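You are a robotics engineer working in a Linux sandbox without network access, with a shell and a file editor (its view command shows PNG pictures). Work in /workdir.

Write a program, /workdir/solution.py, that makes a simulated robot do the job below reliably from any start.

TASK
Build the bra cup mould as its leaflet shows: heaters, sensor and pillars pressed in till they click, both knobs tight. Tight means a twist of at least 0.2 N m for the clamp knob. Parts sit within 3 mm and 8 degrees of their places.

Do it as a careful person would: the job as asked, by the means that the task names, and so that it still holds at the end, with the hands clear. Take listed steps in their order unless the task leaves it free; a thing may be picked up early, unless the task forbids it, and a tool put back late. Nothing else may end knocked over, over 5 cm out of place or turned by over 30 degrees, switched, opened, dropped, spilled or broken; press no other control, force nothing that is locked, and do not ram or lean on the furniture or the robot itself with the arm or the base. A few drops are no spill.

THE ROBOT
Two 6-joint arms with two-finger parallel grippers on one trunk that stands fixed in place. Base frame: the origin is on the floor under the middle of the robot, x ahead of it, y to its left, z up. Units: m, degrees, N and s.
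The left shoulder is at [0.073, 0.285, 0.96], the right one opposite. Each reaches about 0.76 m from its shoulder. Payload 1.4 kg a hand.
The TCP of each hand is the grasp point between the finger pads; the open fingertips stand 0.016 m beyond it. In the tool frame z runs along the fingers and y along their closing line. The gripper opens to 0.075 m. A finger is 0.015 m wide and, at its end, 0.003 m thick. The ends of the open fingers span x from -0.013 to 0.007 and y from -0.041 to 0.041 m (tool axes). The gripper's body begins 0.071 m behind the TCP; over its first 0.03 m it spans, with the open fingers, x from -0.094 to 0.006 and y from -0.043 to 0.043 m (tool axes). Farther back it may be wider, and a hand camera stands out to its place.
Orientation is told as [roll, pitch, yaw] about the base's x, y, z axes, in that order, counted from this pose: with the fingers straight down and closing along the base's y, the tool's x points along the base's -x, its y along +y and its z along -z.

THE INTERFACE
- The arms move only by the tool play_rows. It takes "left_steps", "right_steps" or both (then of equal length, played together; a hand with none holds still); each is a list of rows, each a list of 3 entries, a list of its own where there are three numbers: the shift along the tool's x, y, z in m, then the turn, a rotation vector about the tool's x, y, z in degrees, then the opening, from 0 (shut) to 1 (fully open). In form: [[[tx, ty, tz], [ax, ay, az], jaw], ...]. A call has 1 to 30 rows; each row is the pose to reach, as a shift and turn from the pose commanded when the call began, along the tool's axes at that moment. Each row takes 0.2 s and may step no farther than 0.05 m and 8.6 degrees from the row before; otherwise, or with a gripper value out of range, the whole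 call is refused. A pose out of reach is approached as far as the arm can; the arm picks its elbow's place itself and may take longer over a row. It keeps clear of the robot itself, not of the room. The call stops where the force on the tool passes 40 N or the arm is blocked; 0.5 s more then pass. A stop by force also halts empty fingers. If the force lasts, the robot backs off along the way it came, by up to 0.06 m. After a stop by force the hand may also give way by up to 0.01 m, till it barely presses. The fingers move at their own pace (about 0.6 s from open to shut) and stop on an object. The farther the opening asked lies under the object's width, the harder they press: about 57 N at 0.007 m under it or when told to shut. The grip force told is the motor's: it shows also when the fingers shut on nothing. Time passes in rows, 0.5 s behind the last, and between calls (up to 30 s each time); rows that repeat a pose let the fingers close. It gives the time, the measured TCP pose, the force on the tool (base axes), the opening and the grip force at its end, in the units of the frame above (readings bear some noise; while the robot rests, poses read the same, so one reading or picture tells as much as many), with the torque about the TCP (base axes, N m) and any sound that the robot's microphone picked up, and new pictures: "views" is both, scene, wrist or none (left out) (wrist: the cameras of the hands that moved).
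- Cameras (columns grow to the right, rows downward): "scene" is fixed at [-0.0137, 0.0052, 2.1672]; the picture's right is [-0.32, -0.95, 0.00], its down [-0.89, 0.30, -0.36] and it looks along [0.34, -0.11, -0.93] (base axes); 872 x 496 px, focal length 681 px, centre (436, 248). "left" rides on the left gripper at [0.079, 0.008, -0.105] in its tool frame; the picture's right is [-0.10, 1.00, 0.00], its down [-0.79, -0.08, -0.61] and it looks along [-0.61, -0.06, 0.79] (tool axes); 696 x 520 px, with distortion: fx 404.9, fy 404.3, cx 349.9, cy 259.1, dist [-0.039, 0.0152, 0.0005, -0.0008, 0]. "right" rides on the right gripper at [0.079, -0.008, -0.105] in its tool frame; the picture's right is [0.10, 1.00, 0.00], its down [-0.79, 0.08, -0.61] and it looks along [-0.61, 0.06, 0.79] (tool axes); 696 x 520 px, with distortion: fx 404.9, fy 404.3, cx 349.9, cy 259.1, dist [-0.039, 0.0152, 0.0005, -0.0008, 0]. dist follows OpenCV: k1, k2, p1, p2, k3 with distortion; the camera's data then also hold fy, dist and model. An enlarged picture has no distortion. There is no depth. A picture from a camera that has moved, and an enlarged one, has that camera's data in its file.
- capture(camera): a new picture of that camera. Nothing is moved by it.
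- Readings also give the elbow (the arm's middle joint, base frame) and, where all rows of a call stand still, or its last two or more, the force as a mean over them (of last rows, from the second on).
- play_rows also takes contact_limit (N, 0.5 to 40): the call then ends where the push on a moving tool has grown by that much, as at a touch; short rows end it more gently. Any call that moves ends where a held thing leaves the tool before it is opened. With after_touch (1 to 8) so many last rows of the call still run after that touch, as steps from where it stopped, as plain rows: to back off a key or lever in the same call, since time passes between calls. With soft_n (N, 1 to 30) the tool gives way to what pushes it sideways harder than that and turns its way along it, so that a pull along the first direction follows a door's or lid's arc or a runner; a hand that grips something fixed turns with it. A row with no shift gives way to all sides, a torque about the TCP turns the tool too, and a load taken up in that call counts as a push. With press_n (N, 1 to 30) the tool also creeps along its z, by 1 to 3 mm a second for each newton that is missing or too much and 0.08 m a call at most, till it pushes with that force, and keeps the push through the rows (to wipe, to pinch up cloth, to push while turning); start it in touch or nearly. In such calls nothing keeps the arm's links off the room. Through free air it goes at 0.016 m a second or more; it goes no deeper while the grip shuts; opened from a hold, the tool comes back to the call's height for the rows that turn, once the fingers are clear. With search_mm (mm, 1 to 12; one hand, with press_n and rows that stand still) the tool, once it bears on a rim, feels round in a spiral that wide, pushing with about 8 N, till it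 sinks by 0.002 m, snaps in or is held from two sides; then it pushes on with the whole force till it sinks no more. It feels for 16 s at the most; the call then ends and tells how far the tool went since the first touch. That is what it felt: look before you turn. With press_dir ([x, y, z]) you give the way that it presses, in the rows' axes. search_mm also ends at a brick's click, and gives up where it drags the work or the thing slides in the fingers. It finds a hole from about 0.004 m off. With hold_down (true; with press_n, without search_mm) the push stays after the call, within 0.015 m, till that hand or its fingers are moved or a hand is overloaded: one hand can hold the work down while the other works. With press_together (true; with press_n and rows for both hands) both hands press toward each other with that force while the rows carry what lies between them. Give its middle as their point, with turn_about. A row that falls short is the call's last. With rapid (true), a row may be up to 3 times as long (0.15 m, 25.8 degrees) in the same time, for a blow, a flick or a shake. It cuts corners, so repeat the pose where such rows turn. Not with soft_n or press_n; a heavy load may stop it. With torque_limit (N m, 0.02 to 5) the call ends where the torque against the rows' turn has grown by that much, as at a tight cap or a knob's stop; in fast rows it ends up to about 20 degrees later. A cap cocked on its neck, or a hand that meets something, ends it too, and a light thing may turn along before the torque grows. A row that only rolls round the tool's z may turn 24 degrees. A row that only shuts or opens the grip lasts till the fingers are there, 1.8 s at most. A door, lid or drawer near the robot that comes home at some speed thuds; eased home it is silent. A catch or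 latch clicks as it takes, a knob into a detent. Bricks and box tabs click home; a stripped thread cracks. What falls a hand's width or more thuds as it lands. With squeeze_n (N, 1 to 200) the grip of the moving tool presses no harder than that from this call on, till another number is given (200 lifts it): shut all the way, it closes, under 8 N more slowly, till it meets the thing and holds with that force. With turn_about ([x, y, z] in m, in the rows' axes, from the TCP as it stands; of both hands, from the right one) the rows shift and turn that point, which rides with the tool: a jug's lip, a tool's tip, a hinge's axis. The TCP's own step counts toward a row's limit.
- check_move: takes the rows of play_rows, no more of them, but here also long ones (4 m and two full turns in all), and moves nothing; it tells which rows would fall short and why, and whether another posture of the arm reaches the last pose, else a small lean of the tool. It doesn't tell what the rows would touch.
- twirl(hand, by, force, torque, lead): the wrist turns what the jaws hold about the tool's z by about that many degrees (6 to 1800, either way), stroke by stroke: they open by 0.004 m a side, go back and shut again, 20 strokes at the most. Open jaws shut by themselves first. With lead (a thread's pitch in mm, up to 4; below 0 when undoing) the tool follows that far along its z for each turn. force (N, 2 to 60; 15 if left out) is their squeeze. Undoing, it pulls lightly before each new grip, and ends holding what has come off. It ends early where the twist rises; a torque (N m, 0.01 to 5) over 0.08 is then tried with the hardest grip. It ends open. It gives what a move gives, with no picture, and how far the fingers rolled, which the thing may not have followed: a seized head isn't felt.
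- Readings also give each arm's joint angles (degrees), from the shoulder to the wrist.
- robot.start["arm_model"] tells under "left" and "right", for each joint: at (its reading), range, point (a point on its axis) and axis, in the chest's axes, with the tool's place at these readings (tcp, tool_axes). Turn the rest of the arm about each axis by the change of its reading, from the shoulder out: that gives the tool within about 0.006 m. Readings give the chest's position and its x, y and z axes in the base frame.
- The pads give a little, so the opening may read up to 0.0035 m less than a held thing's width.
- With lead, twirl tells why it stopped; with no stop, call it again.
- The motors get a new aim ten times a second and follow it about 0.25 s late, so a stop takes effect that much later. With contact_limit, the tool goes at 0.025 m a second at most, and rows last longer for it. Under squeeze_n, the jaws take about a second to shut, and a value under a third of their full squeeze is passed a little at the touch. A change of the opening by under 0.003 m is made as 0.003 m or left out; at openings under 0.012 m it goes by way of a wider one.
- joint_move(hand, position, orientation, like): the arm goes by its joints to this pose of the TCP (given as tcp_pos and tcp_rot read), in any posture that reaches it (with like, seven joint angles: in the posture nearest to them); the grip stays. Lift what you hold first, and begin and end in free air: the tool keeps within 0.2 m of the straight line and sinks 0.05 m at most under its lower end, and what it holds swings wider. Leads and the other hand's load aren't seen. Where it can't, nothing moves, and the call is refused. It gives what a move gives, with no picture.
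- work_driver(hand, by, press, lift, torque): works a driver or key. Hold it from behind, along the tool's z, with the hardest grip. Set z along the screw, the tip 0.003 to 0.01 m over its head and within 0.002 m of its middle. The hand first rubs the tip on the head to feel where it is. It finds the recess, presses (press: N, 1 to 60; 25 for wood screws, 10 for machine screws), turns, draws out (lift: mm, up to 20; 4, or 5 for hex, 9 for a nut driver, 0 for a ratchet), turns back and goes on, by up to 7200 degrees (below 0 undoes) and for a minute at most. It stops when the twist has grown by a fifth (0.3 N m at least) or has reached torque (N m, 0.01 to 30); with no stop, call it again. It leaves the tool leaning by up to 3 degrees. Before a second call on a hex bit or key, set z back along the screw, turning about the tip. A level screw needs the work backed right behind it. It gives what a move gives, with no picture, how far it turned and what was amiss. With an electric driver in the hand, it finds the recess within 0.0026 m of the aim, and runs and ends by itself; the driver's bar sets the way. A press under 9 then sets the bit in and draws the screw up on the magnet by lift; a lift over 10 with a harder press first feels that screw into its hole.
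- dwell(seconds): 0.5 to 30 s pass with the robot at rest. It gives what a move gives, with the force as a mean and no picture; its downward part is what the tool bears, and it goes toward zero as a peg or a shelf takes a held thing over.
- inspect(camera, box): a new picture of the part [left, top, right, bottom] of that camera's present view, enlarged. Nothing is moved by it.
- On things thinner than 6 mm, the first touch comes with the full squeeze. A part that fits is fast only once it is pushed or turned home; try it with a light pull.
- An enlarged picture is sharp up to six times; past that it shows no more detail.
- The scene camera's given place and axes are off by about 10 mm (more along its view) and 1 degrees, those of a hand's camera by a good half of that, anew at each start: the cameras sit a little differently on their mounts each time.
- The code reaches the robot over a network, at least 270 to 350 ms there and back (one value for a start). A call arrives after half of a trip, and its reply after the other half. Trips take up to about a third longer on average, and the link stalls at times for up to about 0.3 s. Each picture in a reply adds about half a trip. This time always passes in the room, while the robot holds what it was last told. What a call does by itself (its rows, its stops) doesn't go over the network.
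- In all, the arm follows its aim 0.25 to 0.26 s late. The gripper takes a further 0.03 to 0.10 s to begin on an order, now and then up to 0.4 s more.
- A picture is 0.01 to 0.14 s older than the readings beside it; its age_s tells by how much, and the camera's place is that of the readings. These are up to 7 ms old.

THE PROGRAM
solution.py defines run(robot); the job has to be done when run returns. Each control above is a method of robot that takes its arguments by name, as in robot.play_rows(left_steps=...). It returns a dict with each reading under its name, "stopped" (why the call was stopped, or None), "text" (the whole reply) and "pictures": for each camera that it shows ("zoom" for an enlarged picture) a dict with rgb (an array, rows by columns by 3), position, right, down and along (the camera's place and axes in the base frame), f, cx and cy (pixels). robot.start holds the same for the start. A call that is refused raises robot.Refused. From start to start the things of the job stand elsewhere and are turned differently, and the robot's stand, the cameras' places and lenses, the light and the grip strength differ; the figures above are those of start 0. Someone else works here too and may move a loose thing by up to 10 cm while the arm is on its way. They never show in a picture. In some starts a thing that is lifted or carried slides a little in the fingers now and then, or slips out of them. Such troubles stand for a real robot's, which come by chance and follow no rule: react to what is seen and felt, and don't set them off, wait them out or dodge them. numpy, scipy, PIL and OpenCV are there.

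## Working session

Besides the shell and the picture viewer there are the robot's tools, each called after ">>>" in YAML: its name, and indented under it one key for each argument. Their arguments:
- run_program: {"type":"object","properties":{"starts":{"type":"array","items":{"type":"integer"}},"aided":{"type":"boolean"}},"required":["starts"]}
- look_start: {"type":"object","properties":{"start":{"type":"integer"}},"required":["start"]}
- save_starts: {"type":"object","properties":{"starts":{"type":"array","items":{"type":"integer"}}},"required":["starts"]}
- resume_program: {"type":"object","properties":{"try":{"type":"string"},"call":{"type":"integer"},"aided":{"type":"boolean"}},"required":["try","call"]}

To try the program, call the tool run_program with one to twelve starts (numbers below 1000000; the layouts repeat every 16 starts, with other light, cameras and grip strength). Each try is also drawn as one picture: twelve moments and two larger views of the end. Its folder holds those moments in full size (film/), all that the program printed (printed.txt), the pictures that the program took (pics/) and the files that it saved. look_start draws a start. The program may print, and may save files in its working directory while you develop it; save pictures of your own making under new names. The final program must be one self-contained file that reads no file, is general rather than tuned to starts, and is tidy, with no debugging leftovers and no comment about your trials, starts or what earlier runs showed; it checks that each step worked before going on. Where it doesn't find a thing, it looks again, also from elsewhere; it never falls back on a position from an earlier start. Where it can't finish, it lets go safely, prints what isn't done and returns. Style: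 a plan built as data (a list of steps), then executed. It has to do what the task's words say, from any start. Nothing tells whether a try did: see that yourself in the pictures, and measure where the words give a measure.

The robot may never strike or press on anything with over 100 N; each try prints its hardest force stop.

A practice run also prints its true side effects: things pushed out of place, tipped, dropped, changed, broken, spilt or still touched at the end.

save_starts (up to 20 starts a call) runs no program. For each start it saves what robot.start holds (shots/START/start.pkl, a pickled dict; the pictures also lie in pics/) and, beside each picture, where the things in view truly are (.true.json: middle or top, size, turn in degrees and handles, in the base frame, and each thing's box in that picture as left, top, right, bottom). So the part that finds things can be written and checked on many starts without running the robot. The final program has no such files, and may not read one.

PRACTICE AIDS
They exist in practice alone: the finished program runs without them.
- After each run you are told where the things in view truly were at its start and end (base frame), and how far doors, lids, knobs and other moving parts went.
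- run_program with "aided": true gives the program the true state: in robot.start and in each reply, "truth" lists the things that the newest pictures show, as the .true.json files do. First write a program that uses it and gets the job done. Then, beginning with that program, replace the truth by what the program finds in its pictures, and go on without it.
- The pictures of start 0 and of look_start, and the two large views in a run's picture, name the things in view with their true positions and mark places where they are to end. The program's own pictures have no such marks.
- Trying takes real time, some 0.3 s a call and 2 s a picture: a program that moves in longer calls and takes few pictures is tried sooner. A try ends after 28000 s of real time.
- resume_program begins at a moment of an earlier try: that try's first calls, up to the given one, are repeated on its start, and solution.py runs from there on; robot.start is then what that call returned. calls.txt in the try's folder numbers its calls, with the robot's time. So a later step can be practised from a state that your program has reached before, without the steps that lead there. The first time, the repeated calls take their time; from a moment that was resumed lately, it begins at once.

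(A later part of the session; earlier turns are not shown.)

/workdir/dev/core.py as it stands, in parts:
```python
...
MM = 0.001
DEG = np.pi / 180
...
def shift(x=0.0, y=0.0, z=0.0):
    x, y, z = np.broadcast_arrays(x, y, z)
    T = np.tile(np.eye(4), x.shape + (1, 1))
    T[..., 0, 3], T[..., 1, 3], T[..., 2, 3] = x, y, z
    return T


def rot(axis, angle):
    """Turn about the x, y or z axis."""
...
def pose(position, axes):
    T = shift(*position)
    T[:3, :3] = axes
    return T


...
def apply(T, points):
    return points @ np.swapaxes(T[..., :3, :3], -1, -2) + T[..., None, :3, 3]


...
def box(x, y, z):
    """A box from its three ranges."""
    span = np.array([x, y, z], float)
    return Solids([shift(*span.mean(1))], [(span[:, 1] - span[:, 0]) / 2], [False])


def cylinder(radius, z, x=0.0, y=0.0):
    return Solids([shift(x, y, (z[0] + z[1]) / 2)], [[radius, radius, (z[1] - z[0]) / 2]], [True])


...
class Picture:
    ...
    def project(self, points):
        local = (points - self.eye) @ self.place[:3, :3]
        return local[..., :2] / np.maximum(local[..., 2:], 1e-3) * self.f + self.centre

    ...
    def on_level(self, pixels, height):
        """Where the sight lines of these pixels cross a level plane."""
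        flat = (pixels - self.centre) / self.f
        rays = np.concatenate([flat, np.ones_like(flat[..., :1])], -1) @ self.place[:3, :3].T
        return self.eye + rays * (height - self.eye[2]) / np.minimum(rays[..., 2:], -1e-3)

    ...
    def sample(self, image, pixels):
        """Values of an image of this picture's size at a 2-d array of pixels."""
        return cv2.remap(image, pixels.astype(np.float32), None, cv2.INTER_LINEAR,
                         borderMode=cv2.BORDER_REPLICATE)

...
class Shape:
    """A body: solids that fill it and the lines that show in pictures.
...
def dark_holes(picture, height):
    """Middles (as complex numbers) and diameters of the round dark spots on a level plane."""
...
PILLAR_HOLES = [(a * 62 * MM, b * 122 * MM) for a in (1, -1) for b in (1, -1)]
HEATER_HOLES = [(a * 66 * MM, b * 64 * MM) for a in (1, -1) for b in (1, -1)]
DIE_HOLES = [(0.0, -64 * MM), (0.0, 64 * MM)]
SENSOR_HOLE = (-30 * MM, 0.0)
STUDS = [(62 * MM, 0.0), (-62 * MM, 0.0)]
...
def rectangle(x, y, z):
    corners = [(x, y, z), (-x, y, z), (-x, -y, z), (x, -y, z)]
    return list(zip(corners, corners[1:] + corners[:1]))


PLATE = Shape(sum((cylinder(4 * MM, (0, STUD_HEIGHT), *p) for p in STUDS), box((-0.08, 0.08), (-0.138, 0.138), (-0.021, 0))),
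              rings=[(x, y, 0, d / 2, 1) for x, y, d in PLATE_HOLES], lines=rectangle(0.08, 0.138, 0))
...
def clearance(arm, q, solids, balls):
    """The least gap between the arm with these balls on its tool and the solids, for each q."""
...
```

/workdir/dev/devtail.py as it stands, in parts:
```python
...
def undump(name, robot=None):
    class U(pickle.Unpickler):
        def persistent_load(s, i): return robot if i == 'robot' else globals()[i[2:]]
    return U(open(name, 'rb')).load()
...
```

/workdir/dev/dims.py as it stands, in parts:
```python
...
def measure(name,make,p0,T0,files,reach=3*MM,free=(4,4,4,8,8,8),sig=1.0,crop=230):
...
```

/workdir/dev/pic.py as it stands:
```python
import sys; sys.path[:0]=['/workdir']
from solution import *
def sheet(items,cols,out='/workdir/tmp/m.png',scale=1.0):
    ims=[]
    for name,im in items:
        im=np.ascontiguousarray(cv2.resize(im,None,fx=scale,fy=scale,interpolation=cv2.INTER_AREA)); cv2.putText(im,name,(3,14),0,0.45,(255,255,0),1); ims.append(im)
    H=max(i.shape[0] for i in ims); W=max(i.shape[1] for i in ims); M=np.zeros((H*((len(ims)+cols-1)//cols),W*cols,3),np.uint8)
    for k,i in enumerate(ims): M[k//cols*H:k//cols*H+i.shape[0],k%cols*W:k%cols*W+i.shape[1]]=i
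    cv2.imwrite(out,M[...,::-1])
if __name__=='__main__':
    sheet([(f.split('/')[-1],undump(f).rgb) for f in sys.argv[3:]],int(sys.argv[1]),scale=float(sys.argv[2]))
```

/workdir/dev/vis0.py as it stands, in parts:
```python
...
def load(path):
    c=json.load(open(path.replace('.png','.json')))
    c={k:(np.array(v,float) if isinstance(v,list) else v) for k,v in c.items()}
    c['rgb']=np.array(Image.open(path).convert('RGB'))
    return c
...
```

View /workdir/tmp/m.png

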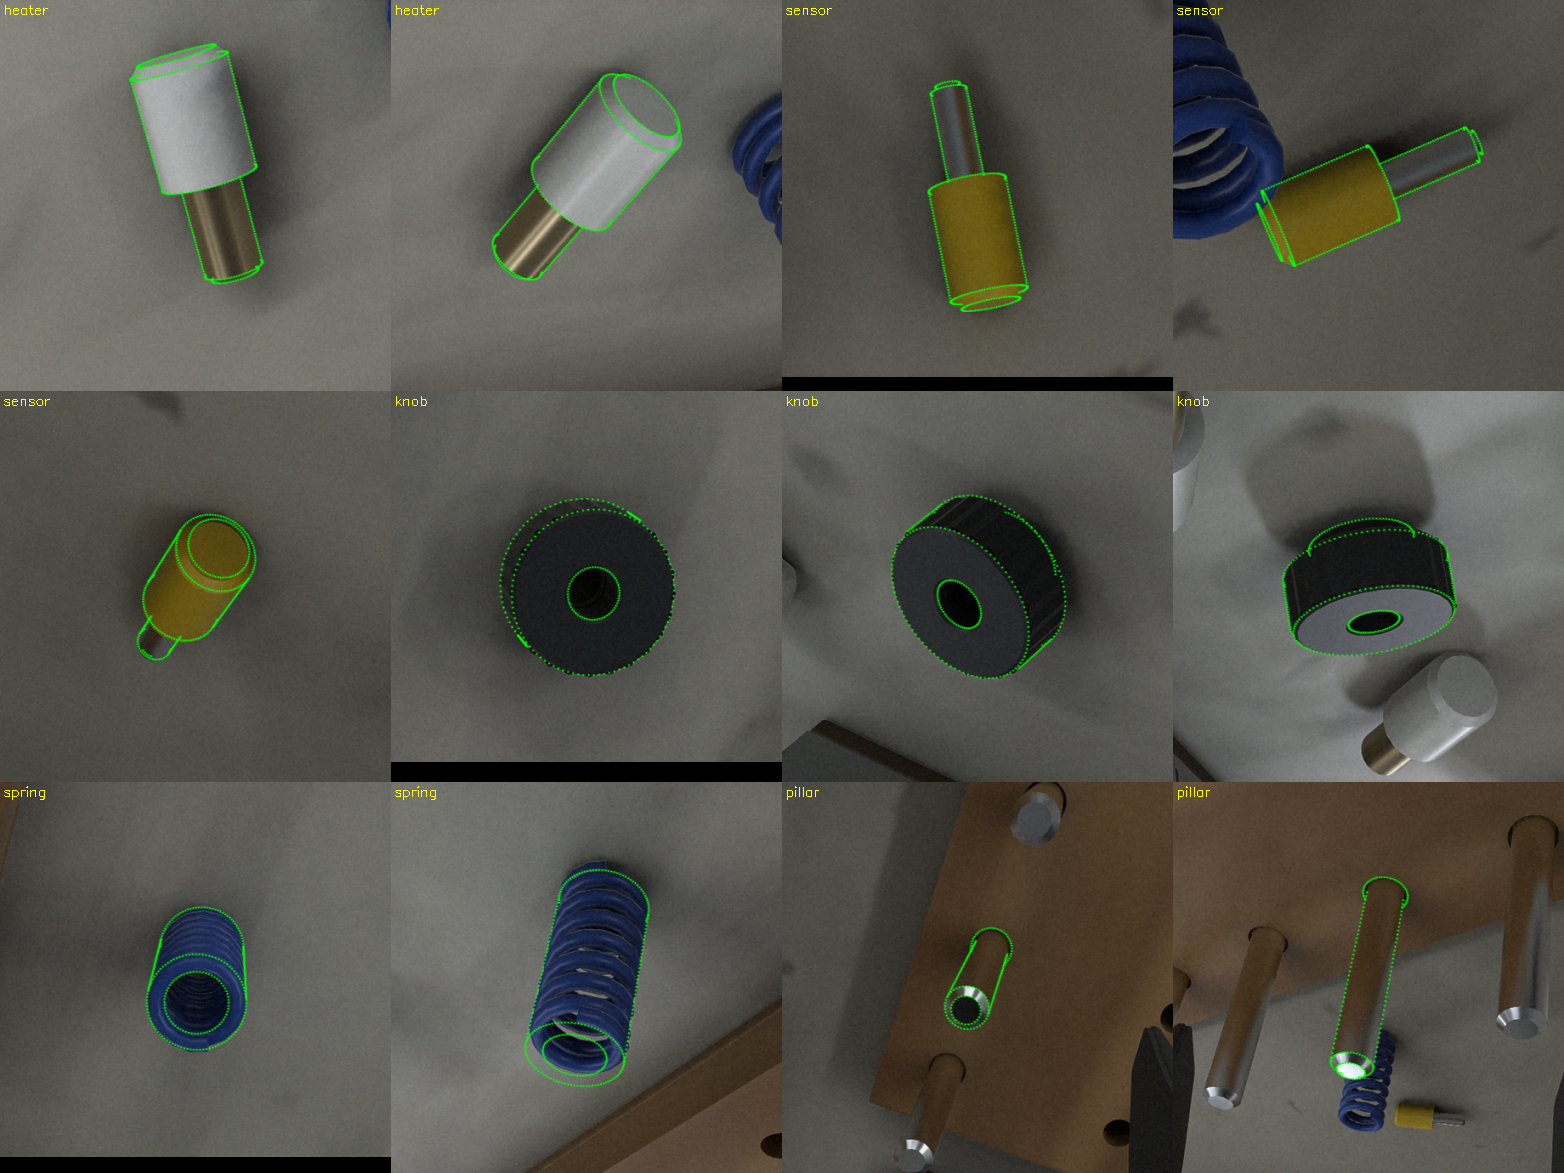

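```bash
cd /workdir; cat > tmp/d2.py <<'EOF'
import sys; sys.path[:0]=['/workdir','/workdir/dev']
from dims import *
d='runs/012_start13/'; F=lambda n,k=(0,40,60):[d+f'{n}{i}.pic' for i in k]; out=[]
B=undump('runs/011_start13/cp70.pkl')
def at(f,u,z): return undump(d+f+'.pic').on_level(np.array(u)/0.8,z)
def die(R,r,s,h,H): return Shape(cylinder(.042,(.035,.05)),rings=[(0,0,H*MM,R*MM,0),(0,0,H*MM,r*MM,0),(0,0,0,s*MM,0)],sides=[(0,0,0,h*MM,s*MM)])
p=at('die0',(284,191),.796); out+=measure('die',die,dict(R=52,r=46,s=15,h=8,H=56),shift(p[0],p[1],.74),F('die'),free=(3,3,1,1,1,1),crop=260)
def frame(a,b,p,s,R,c,t,hx,hy,hz,x1,y1):
    a,b,p,s,R,c,t,hx,hy,hz,x1,y1=np.array([a,b,p,s,R,c,t,hx,hy,hz,x1,y1])*MM
    return Shape(box((-a,a),(-b,b),(-t,0))+box((-hx,hx),(-hy,hy),(0,hz)),rings=[(i*x1,j*y1,0,p,0) for i in(1,-1) for j in(1,-1)]+[(i*x1,0,0,s,0) for i in(1,-1)]+[(0,j*c,0,R,0) for j in(1,-1)],lines=rectangle(a,b,0)+rectangle(a,b,-t)+rectangle(hx,hy,0)+[((i*hx,j*hy,0),(i*hx,j*hy,hz)) for i in(1,-1) for j in(1,-1)]+rectangle(hx,hy,hz))
out+=measure('frame',frame,dict(a=80,b=138,p=7,s=5.5,R=47,c=64,t=6,hx=22,hy=8,hz=22,x1=62,y1=122),shift(.474+.012,.259+.005,.758)@rot('z',-4.5*DEG),F('frame'),6*MM,free=(5,5,1,1,1,2),crop=260)
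def plate(p,h,s,D,sr,sh,a,b,t):
    p,h,s,D,sr,sh,a,b,t=np.array([p,h,s,D,sr,sh,a,b,t])*MM
    return Shape(PLATE.solids,rings=[(*x,0,p,1) for x in PILLAR_HOLES]+[(*x,0,h,1) for x in HEATER_HOLES]+[(*x,0,D,1) for x in DIE_HOLES]+[(*SENSOR_HOLE,0,s,1)]+[(*x,sh,0.003,0) for x in STUDS],sides=[(*x,0,0.055,sr) for x in STUDS],lines=rectangle(a,b,0)+rectangle(a,b,-t))
out+=measure('plate',plate,dict(p=6,h=5,s=3,D=15,sr=4,sh=67,a=80,b=138,t=21),B.plate,F('stud'),free=(1,1,1,.2,.2,.2),crop=260)
for f in ('rack0','rack40'):
    pic=undump(d+f+'.pic'); m,s=dark_holes(pic,.762); print(np.c_[m.real,m.imag,s].T*1000)
def top(f,z,x,y,res=0.0008):
    pic=undump(d+f+'.pic'); Xs,Ys=np.meshgrid(x+res*np.arange(260,-260,-1),y+res*np.arange(260,-260,-1),indexing='ij'); return f,pic.sample(pic.rgb,pic.project(np.stack([Xs,Ys,Xs*0+z],-1)))
def hand(f,axis):
    pic=undump(d+f+'.pic'); T,w=undump(d+f+'.pkl'); a,b=np.meshgrid(np.arange(-130,130,.5)*MM,np.arange(40,-220,-.5)*MM)
    P=np.stack([a,a*0,b] if axis==0 else [a*0+.005,a,b],-1); im=pic.sample(pic.rgb,pic.project(apply(T,P))); im=(255*(im/255.)**0.5).astype(np.uint8); im[::20,::4]=(0,255,0); im[::4,::20]=(0,255,0); im[80]=(255,0,0); im[:,260]=(255,0,0); return f,im
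sheet(out,3,scale=0.8,out='tmp/m0.png'); sheet([top('rack0',.762,.5,-.38),top('dierack0',.762,.34,.26),hand('hand0_0',0),hand('hand1_0',1)],2,scale=1.3)
EOF
python3 tmp/d2.py
```

```text
die {'R': 51.78, 'r': 46.28, 's': 14.67, 'h': 8.0, 'H': 56.09} pos [278.65  34.29 740.03] axis [0.01 0.02 1.  ] off 0.37518340283142887
frame {'a': 79.76, 'b': 137.52, 'p': 6.42, 's': 4.82, 'R': 48.3, 'c': 63.7, 't': 5.97, 'hx': 23.17, 'hy': 7.33, 'hz': 20.77, 'x1': 61.83, 'y1': 121.64} pos [492.8  263.91 757.48] axis [-0.  0.  1.] off 0.46524723587587696Traceback (most recent call last):
  File "/workdir/tmp/d2.py", line 15, in <module>
    out+=measure('plate',plate,dict(p=6,h=5,s=3,D=15,sr=4,sh=67,a=80,b=138,t=21),B.plate,F('stud'),free=(1,1,1,.2,.2,.2),crop=260)
         ~~~~~~~^^^^^^^^^^^^^^^^^^^^^^^^^^^^^^^^^^^^^^^^^^^^^^^^^^^^^^^^^^^^^^^^^^^^^^^^^^^^^^^^^^^^^^^^^^^^^^^^^^^^^^^^^^^^^^^^^^
  File "/workdir/dev/dims.py", line 20, in measure
    for i in range(n): J[:,i]=((pic.project(px(p+np.eye(n)[i]*1e-4,np.zeros(6))[0])-u)*nr).sum(1)/1e-4
                                ~~~~~~~~~~~~~~~~~~~~~~~~~~~~~~~~~~~~~~~~~~~~~~~~~~~^~
ValueError: operands could not be broadcast together with shapes (1136,2) (1135,2) 
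```

View /workdir/tmp/m0.png

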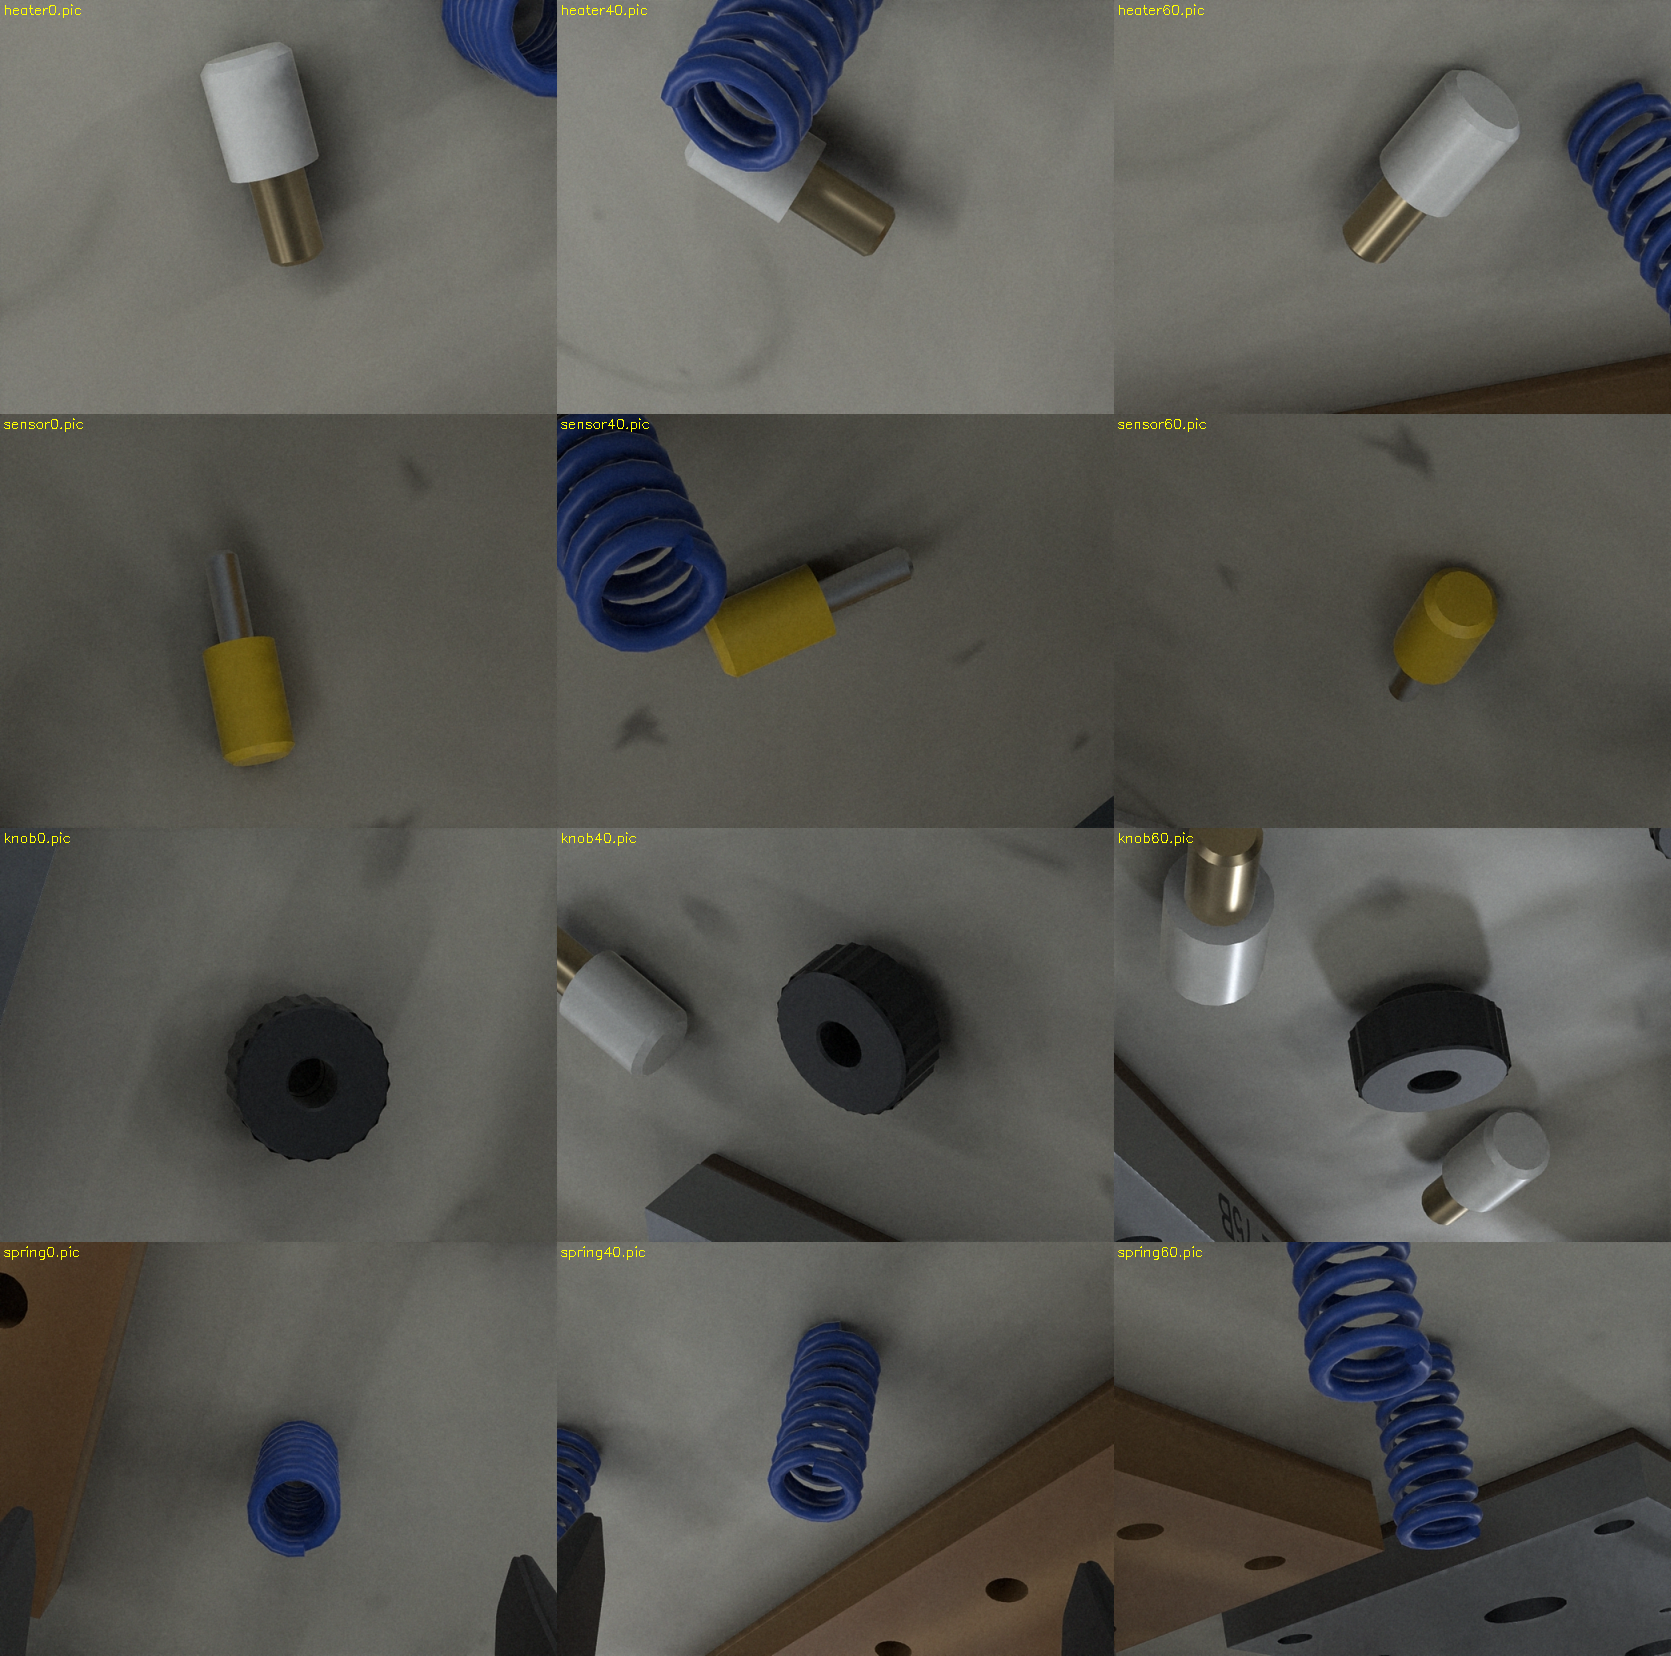

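View /workdir/tmp/m.png

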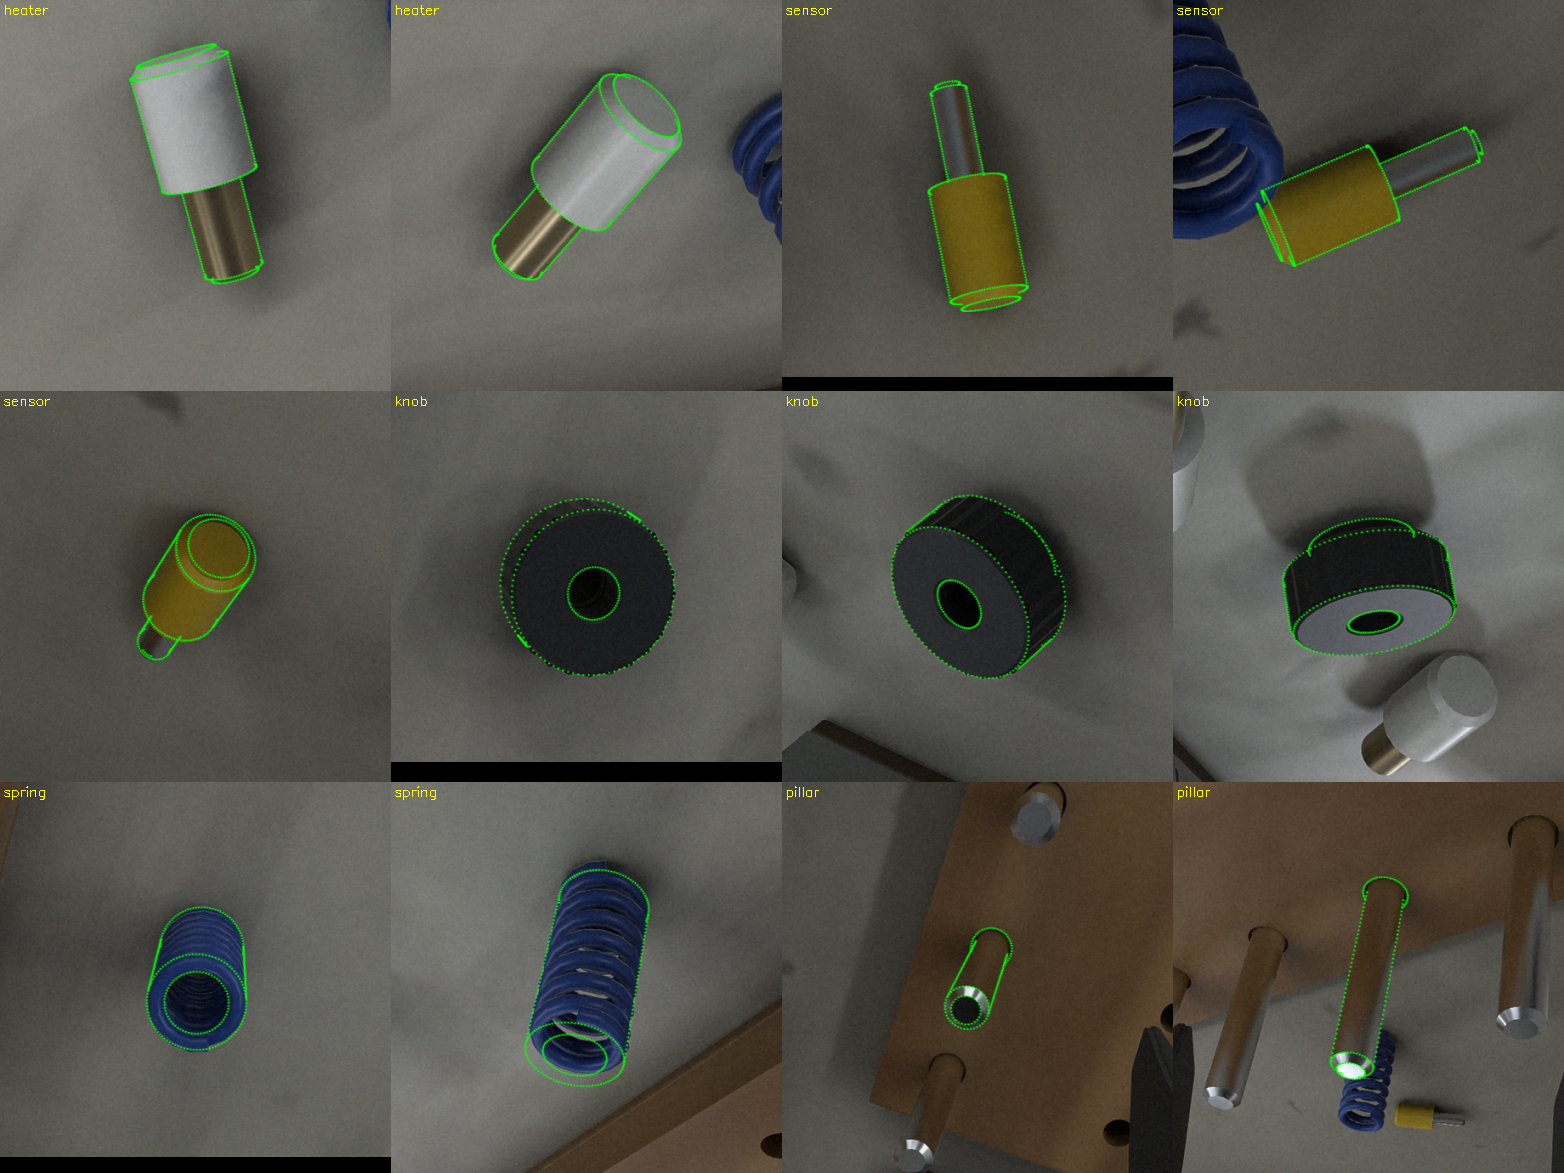

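```bash
cd /workdir; sed -i 's/np.eye(n)\[i\]\*1e-4,np.zeros(6))\[0\])-u)\*nr).sum(1)\/1e-4/np.eye(n)[i]*1e-7,np.zeros(6))[0])-u)*nr).sum(1)\/1e-7/' dev/dims.py; rm -f tmp/m.png tmp/m0.png; python3 tmp/d2.py
```

```text
die {'R': 51.78, 'r': 46.28, 's': 14.68, 'h': 8.0, 'H': 56.09} pos [278.65  34.29 740.04] axis [0.01 0.02 1.  ] off 0.3774754097193914
frame {'a': 79.76, 'b': 137.53, 'p': 6.42, 's': 4.82, 'R': 48.3, 'c': 63.7, 't': 5.97, 'hx': 23.18, 'hy': 7.32, 'hz': 20.77, 'x1': 61.83, 'y1': 121.64} pos [492.8  263.91 757.47] axis [-0.  0.  1.] off 0.4647564899720039
plate {'p': 6.03, 'h': 5.12, 's': 3.19, 'D': 15.17, 'sr': 3.96, 'sh': 66.22, 'a': 79.94, 'b': 138.45, 't': 21.3} pos [456.13 -80.28 761.45] axis [-0. -0.  1.] off 0.7055166182965482
[[ 500.53  465.82  465.97  466.12  466.18  637.72  387.06]
 [-478.79 -428.81 -378.94 -329.09 -279.08 -396.56 -306.83]
 [   8.24   12.05   12.23   12.41   12.7    14.9    15.2 ]]
[[  30837.14     465.55     465.95     466.17     466.6      500.3      380.97]
 [-229006.23    -430.28    -379.96    -329.78    -279.75    -480.9     -331.09]
 [    498.9       12.18      12.28      12.61      12.02       8.25      15.37]]
```

View /workdir/tmp/m0.png

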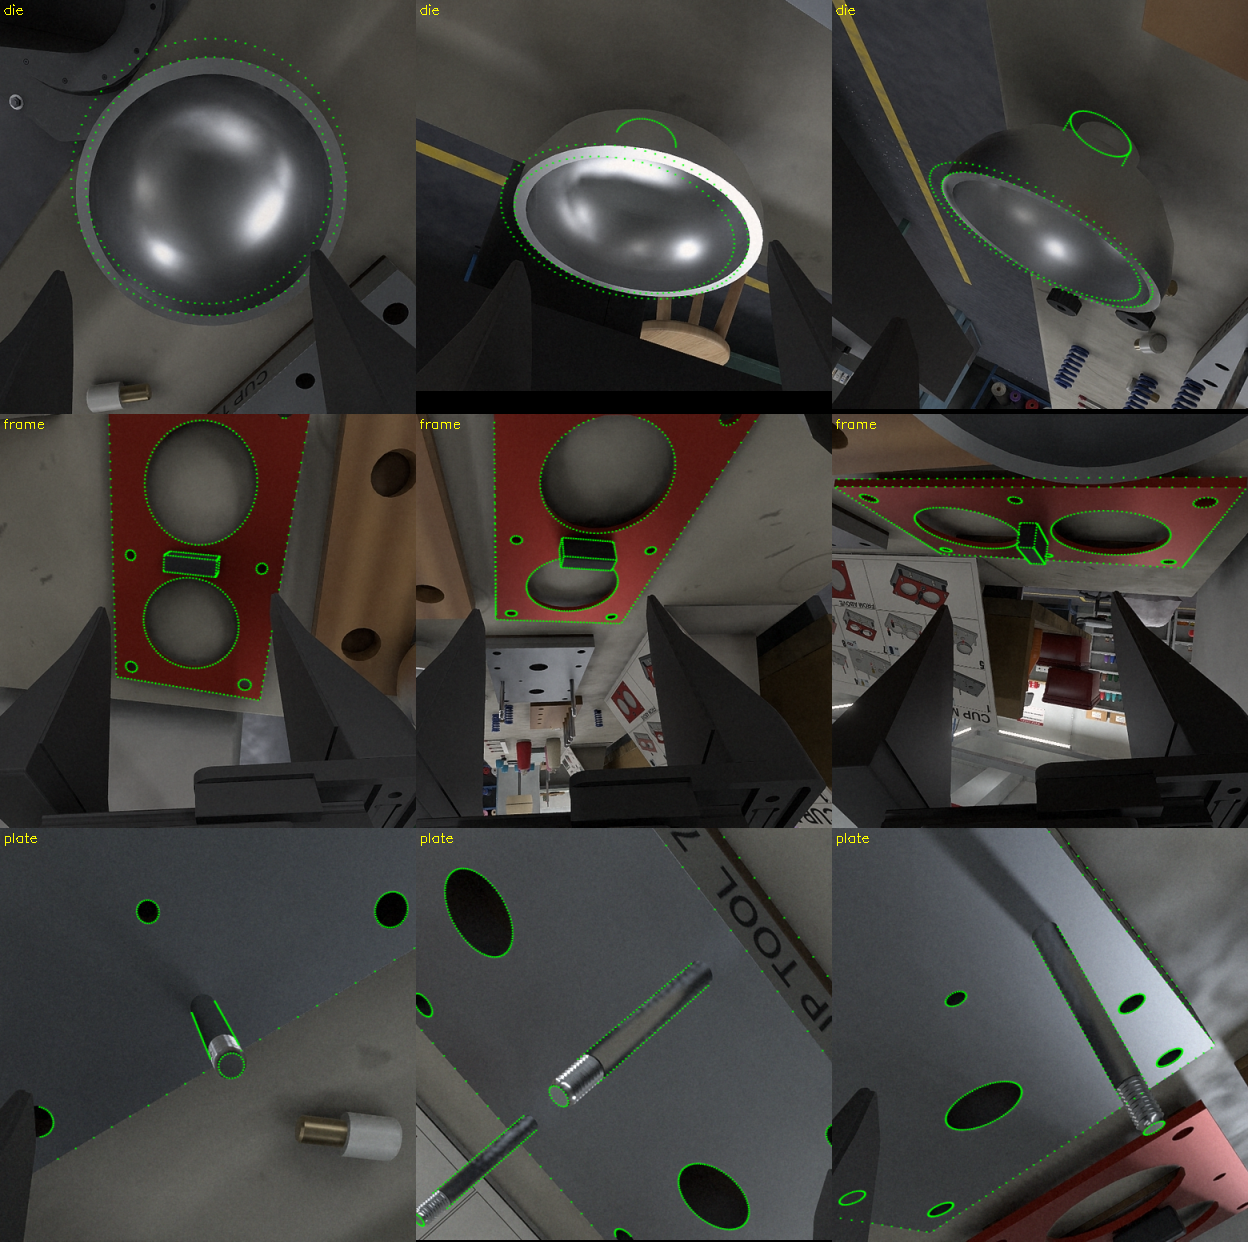

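View /workdir/tmp/m.png

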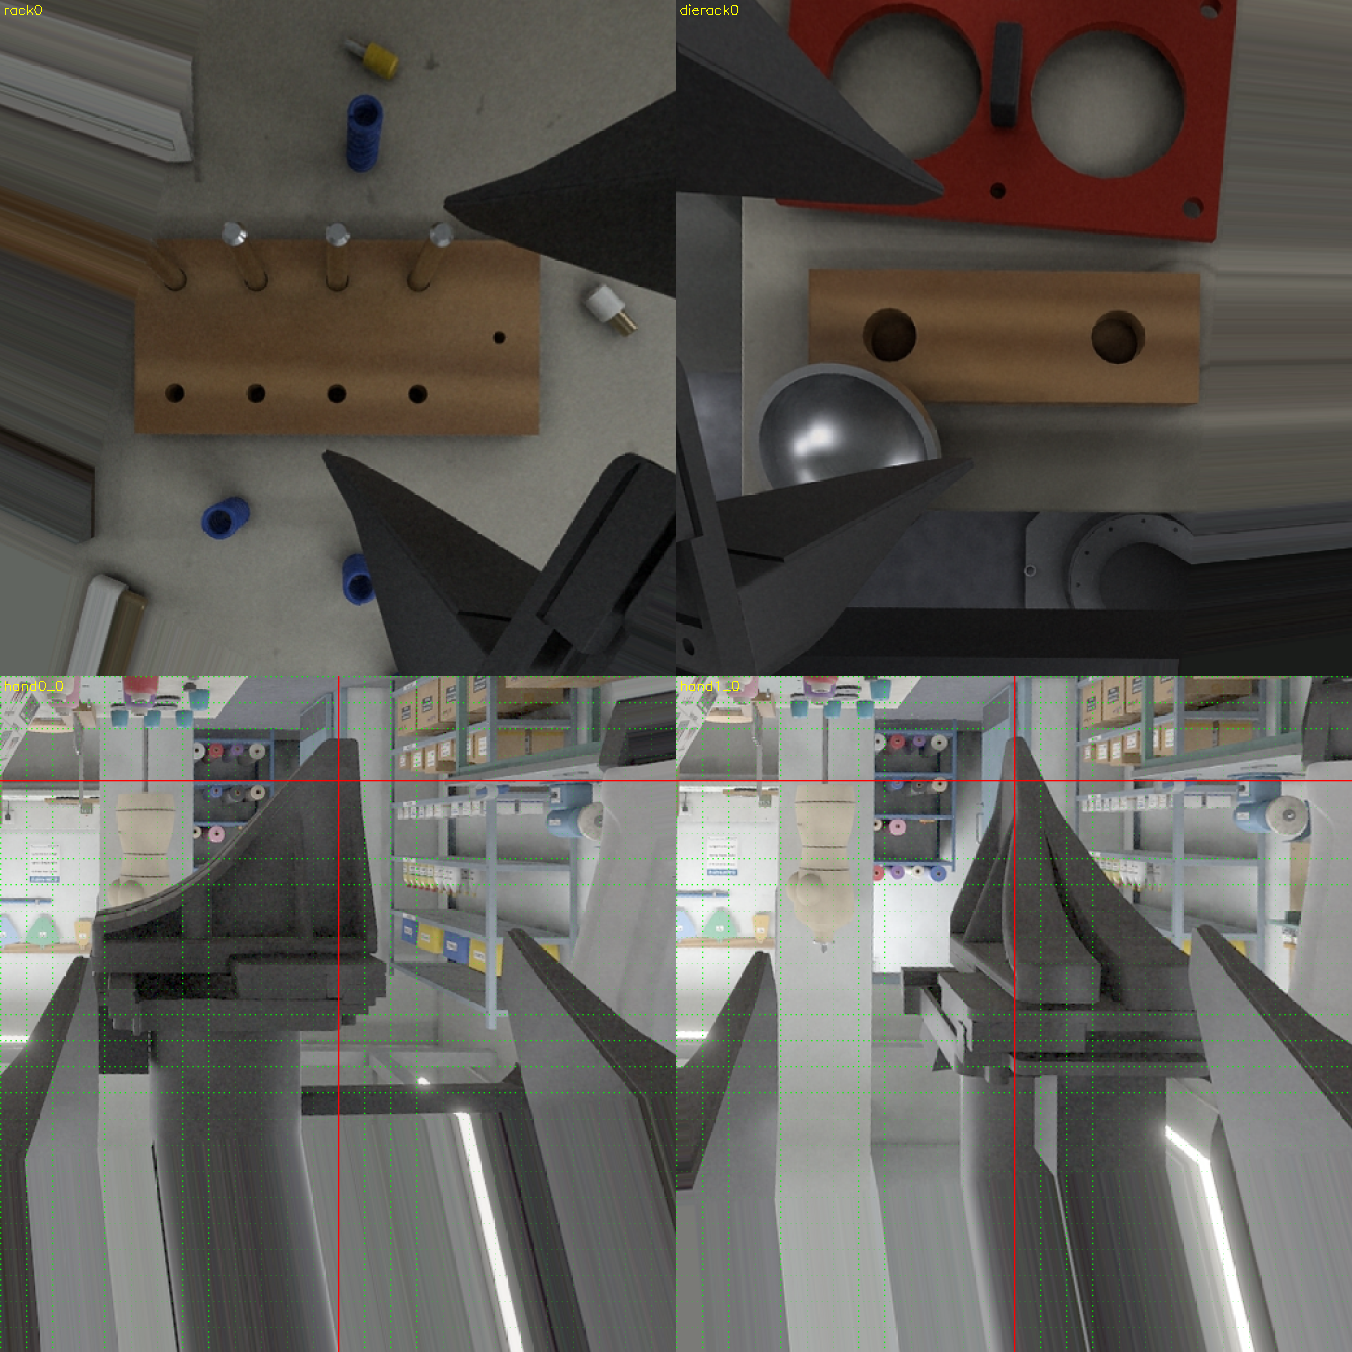

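```bash
cd /workdir
cat > tmp/fr2.py <<'EOF'
import sys; sys.path[:0]=['/workdir/dev','/workdir/tmp']
from fit import *
KP=np.array([80,80,80,10,10,10.])
for run in ['runs/008_start13','runs/008_start29']:
  log=pickle.load(open(run+'/log.pkl','rb'))
  for h in ('right',):
    rows=[];prev=None
    for n,k,r in log:
        if 'cmd' in r and r['cmd'][0]==h:
            qc=ik(h,*r['cmd'][1:]); q=(q6(r[h+'_joint angles'])+ik(h,*pose(r,h)))/2
            tau=-jac(h,q).T@np.r_[r[h+'_wrist_force'],r[h+'_torque']]
            if prev is not None: rows.append(np.degrees(np.r_[qc-prev,qc-q,tau/KP]))
            prev=qc
    A=np.array(rows)
    for j in range(6):
        m=np.abs(A[:,j])>3; sg=np.sign(A[m,j]); a=A[m,6+j]; b=A[m,12+j]
        print(j,'mine %.2f sd %.2f'%((a*sg).mean(),(a*sg).std()),'force %.2f sd %.2f'%((b*sg).mean(),(b*sg).std()),'corr %.2f'%np.corrcoef(a*sg,b*sg)[0,1])
    res=A[:,6:12]-np.sign(A[:,:6])*np.array([.24,.85,.6,.4,.46,.42]); m=(np.abs(A[:,1:4])>3).all(1); print(np.corrcoef(res[m][:,1:4].T))
EOF
python3 tmp/fr2.py
```

```text
0 mine 0.21 sd 0.17 force 0.08 sd 0.24 corr -0.21
1 mine 0.80 sd 0.24 force -0.12 sd 0.25 corr -0.11
2 mine 0.51 sd 0.47 force 0.40 sd 0.36 corr 0.20
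3 mine 0.40 sd 0.35 force -1.82 sd 2.49 corr -0.22
4 mine 0.51 sd 0.15 force -0.04 sd 0.67 corr -0.09
5 mine 0.46 sd 0.19 force 0.13 sd 0.52 corr 0.22
[[ 1.   -0.74  0.43]
 [-0.74  1.   -0.83]
 [ 0.43 -0.83  1.  ]]
0 mine 0.28 sd 0.10 force 0.05 sd 0.19 corr 0.06
1 mine 0.87 sd 0.19 force -0.11 sd 0.21 corr 0.01
2 mine 0.64 sd 0.32 force 0.38 sd 0.27 corr 0.18
3 mine 0.53 sd 0.27 force -1.74 sd 2.04 corr -0.23
4 mine 0.56 sd 0.13 force 0.05 sd 0.58 corr 0.04
5 mine 0.49 sd 0.14 force 0.19 sd 0.45 corr -0.25
[[ 1.   -0.55  0.08]
 [-0.55  1.   -0.66]
 [ 0.08 -0.66  1.  ]]
```

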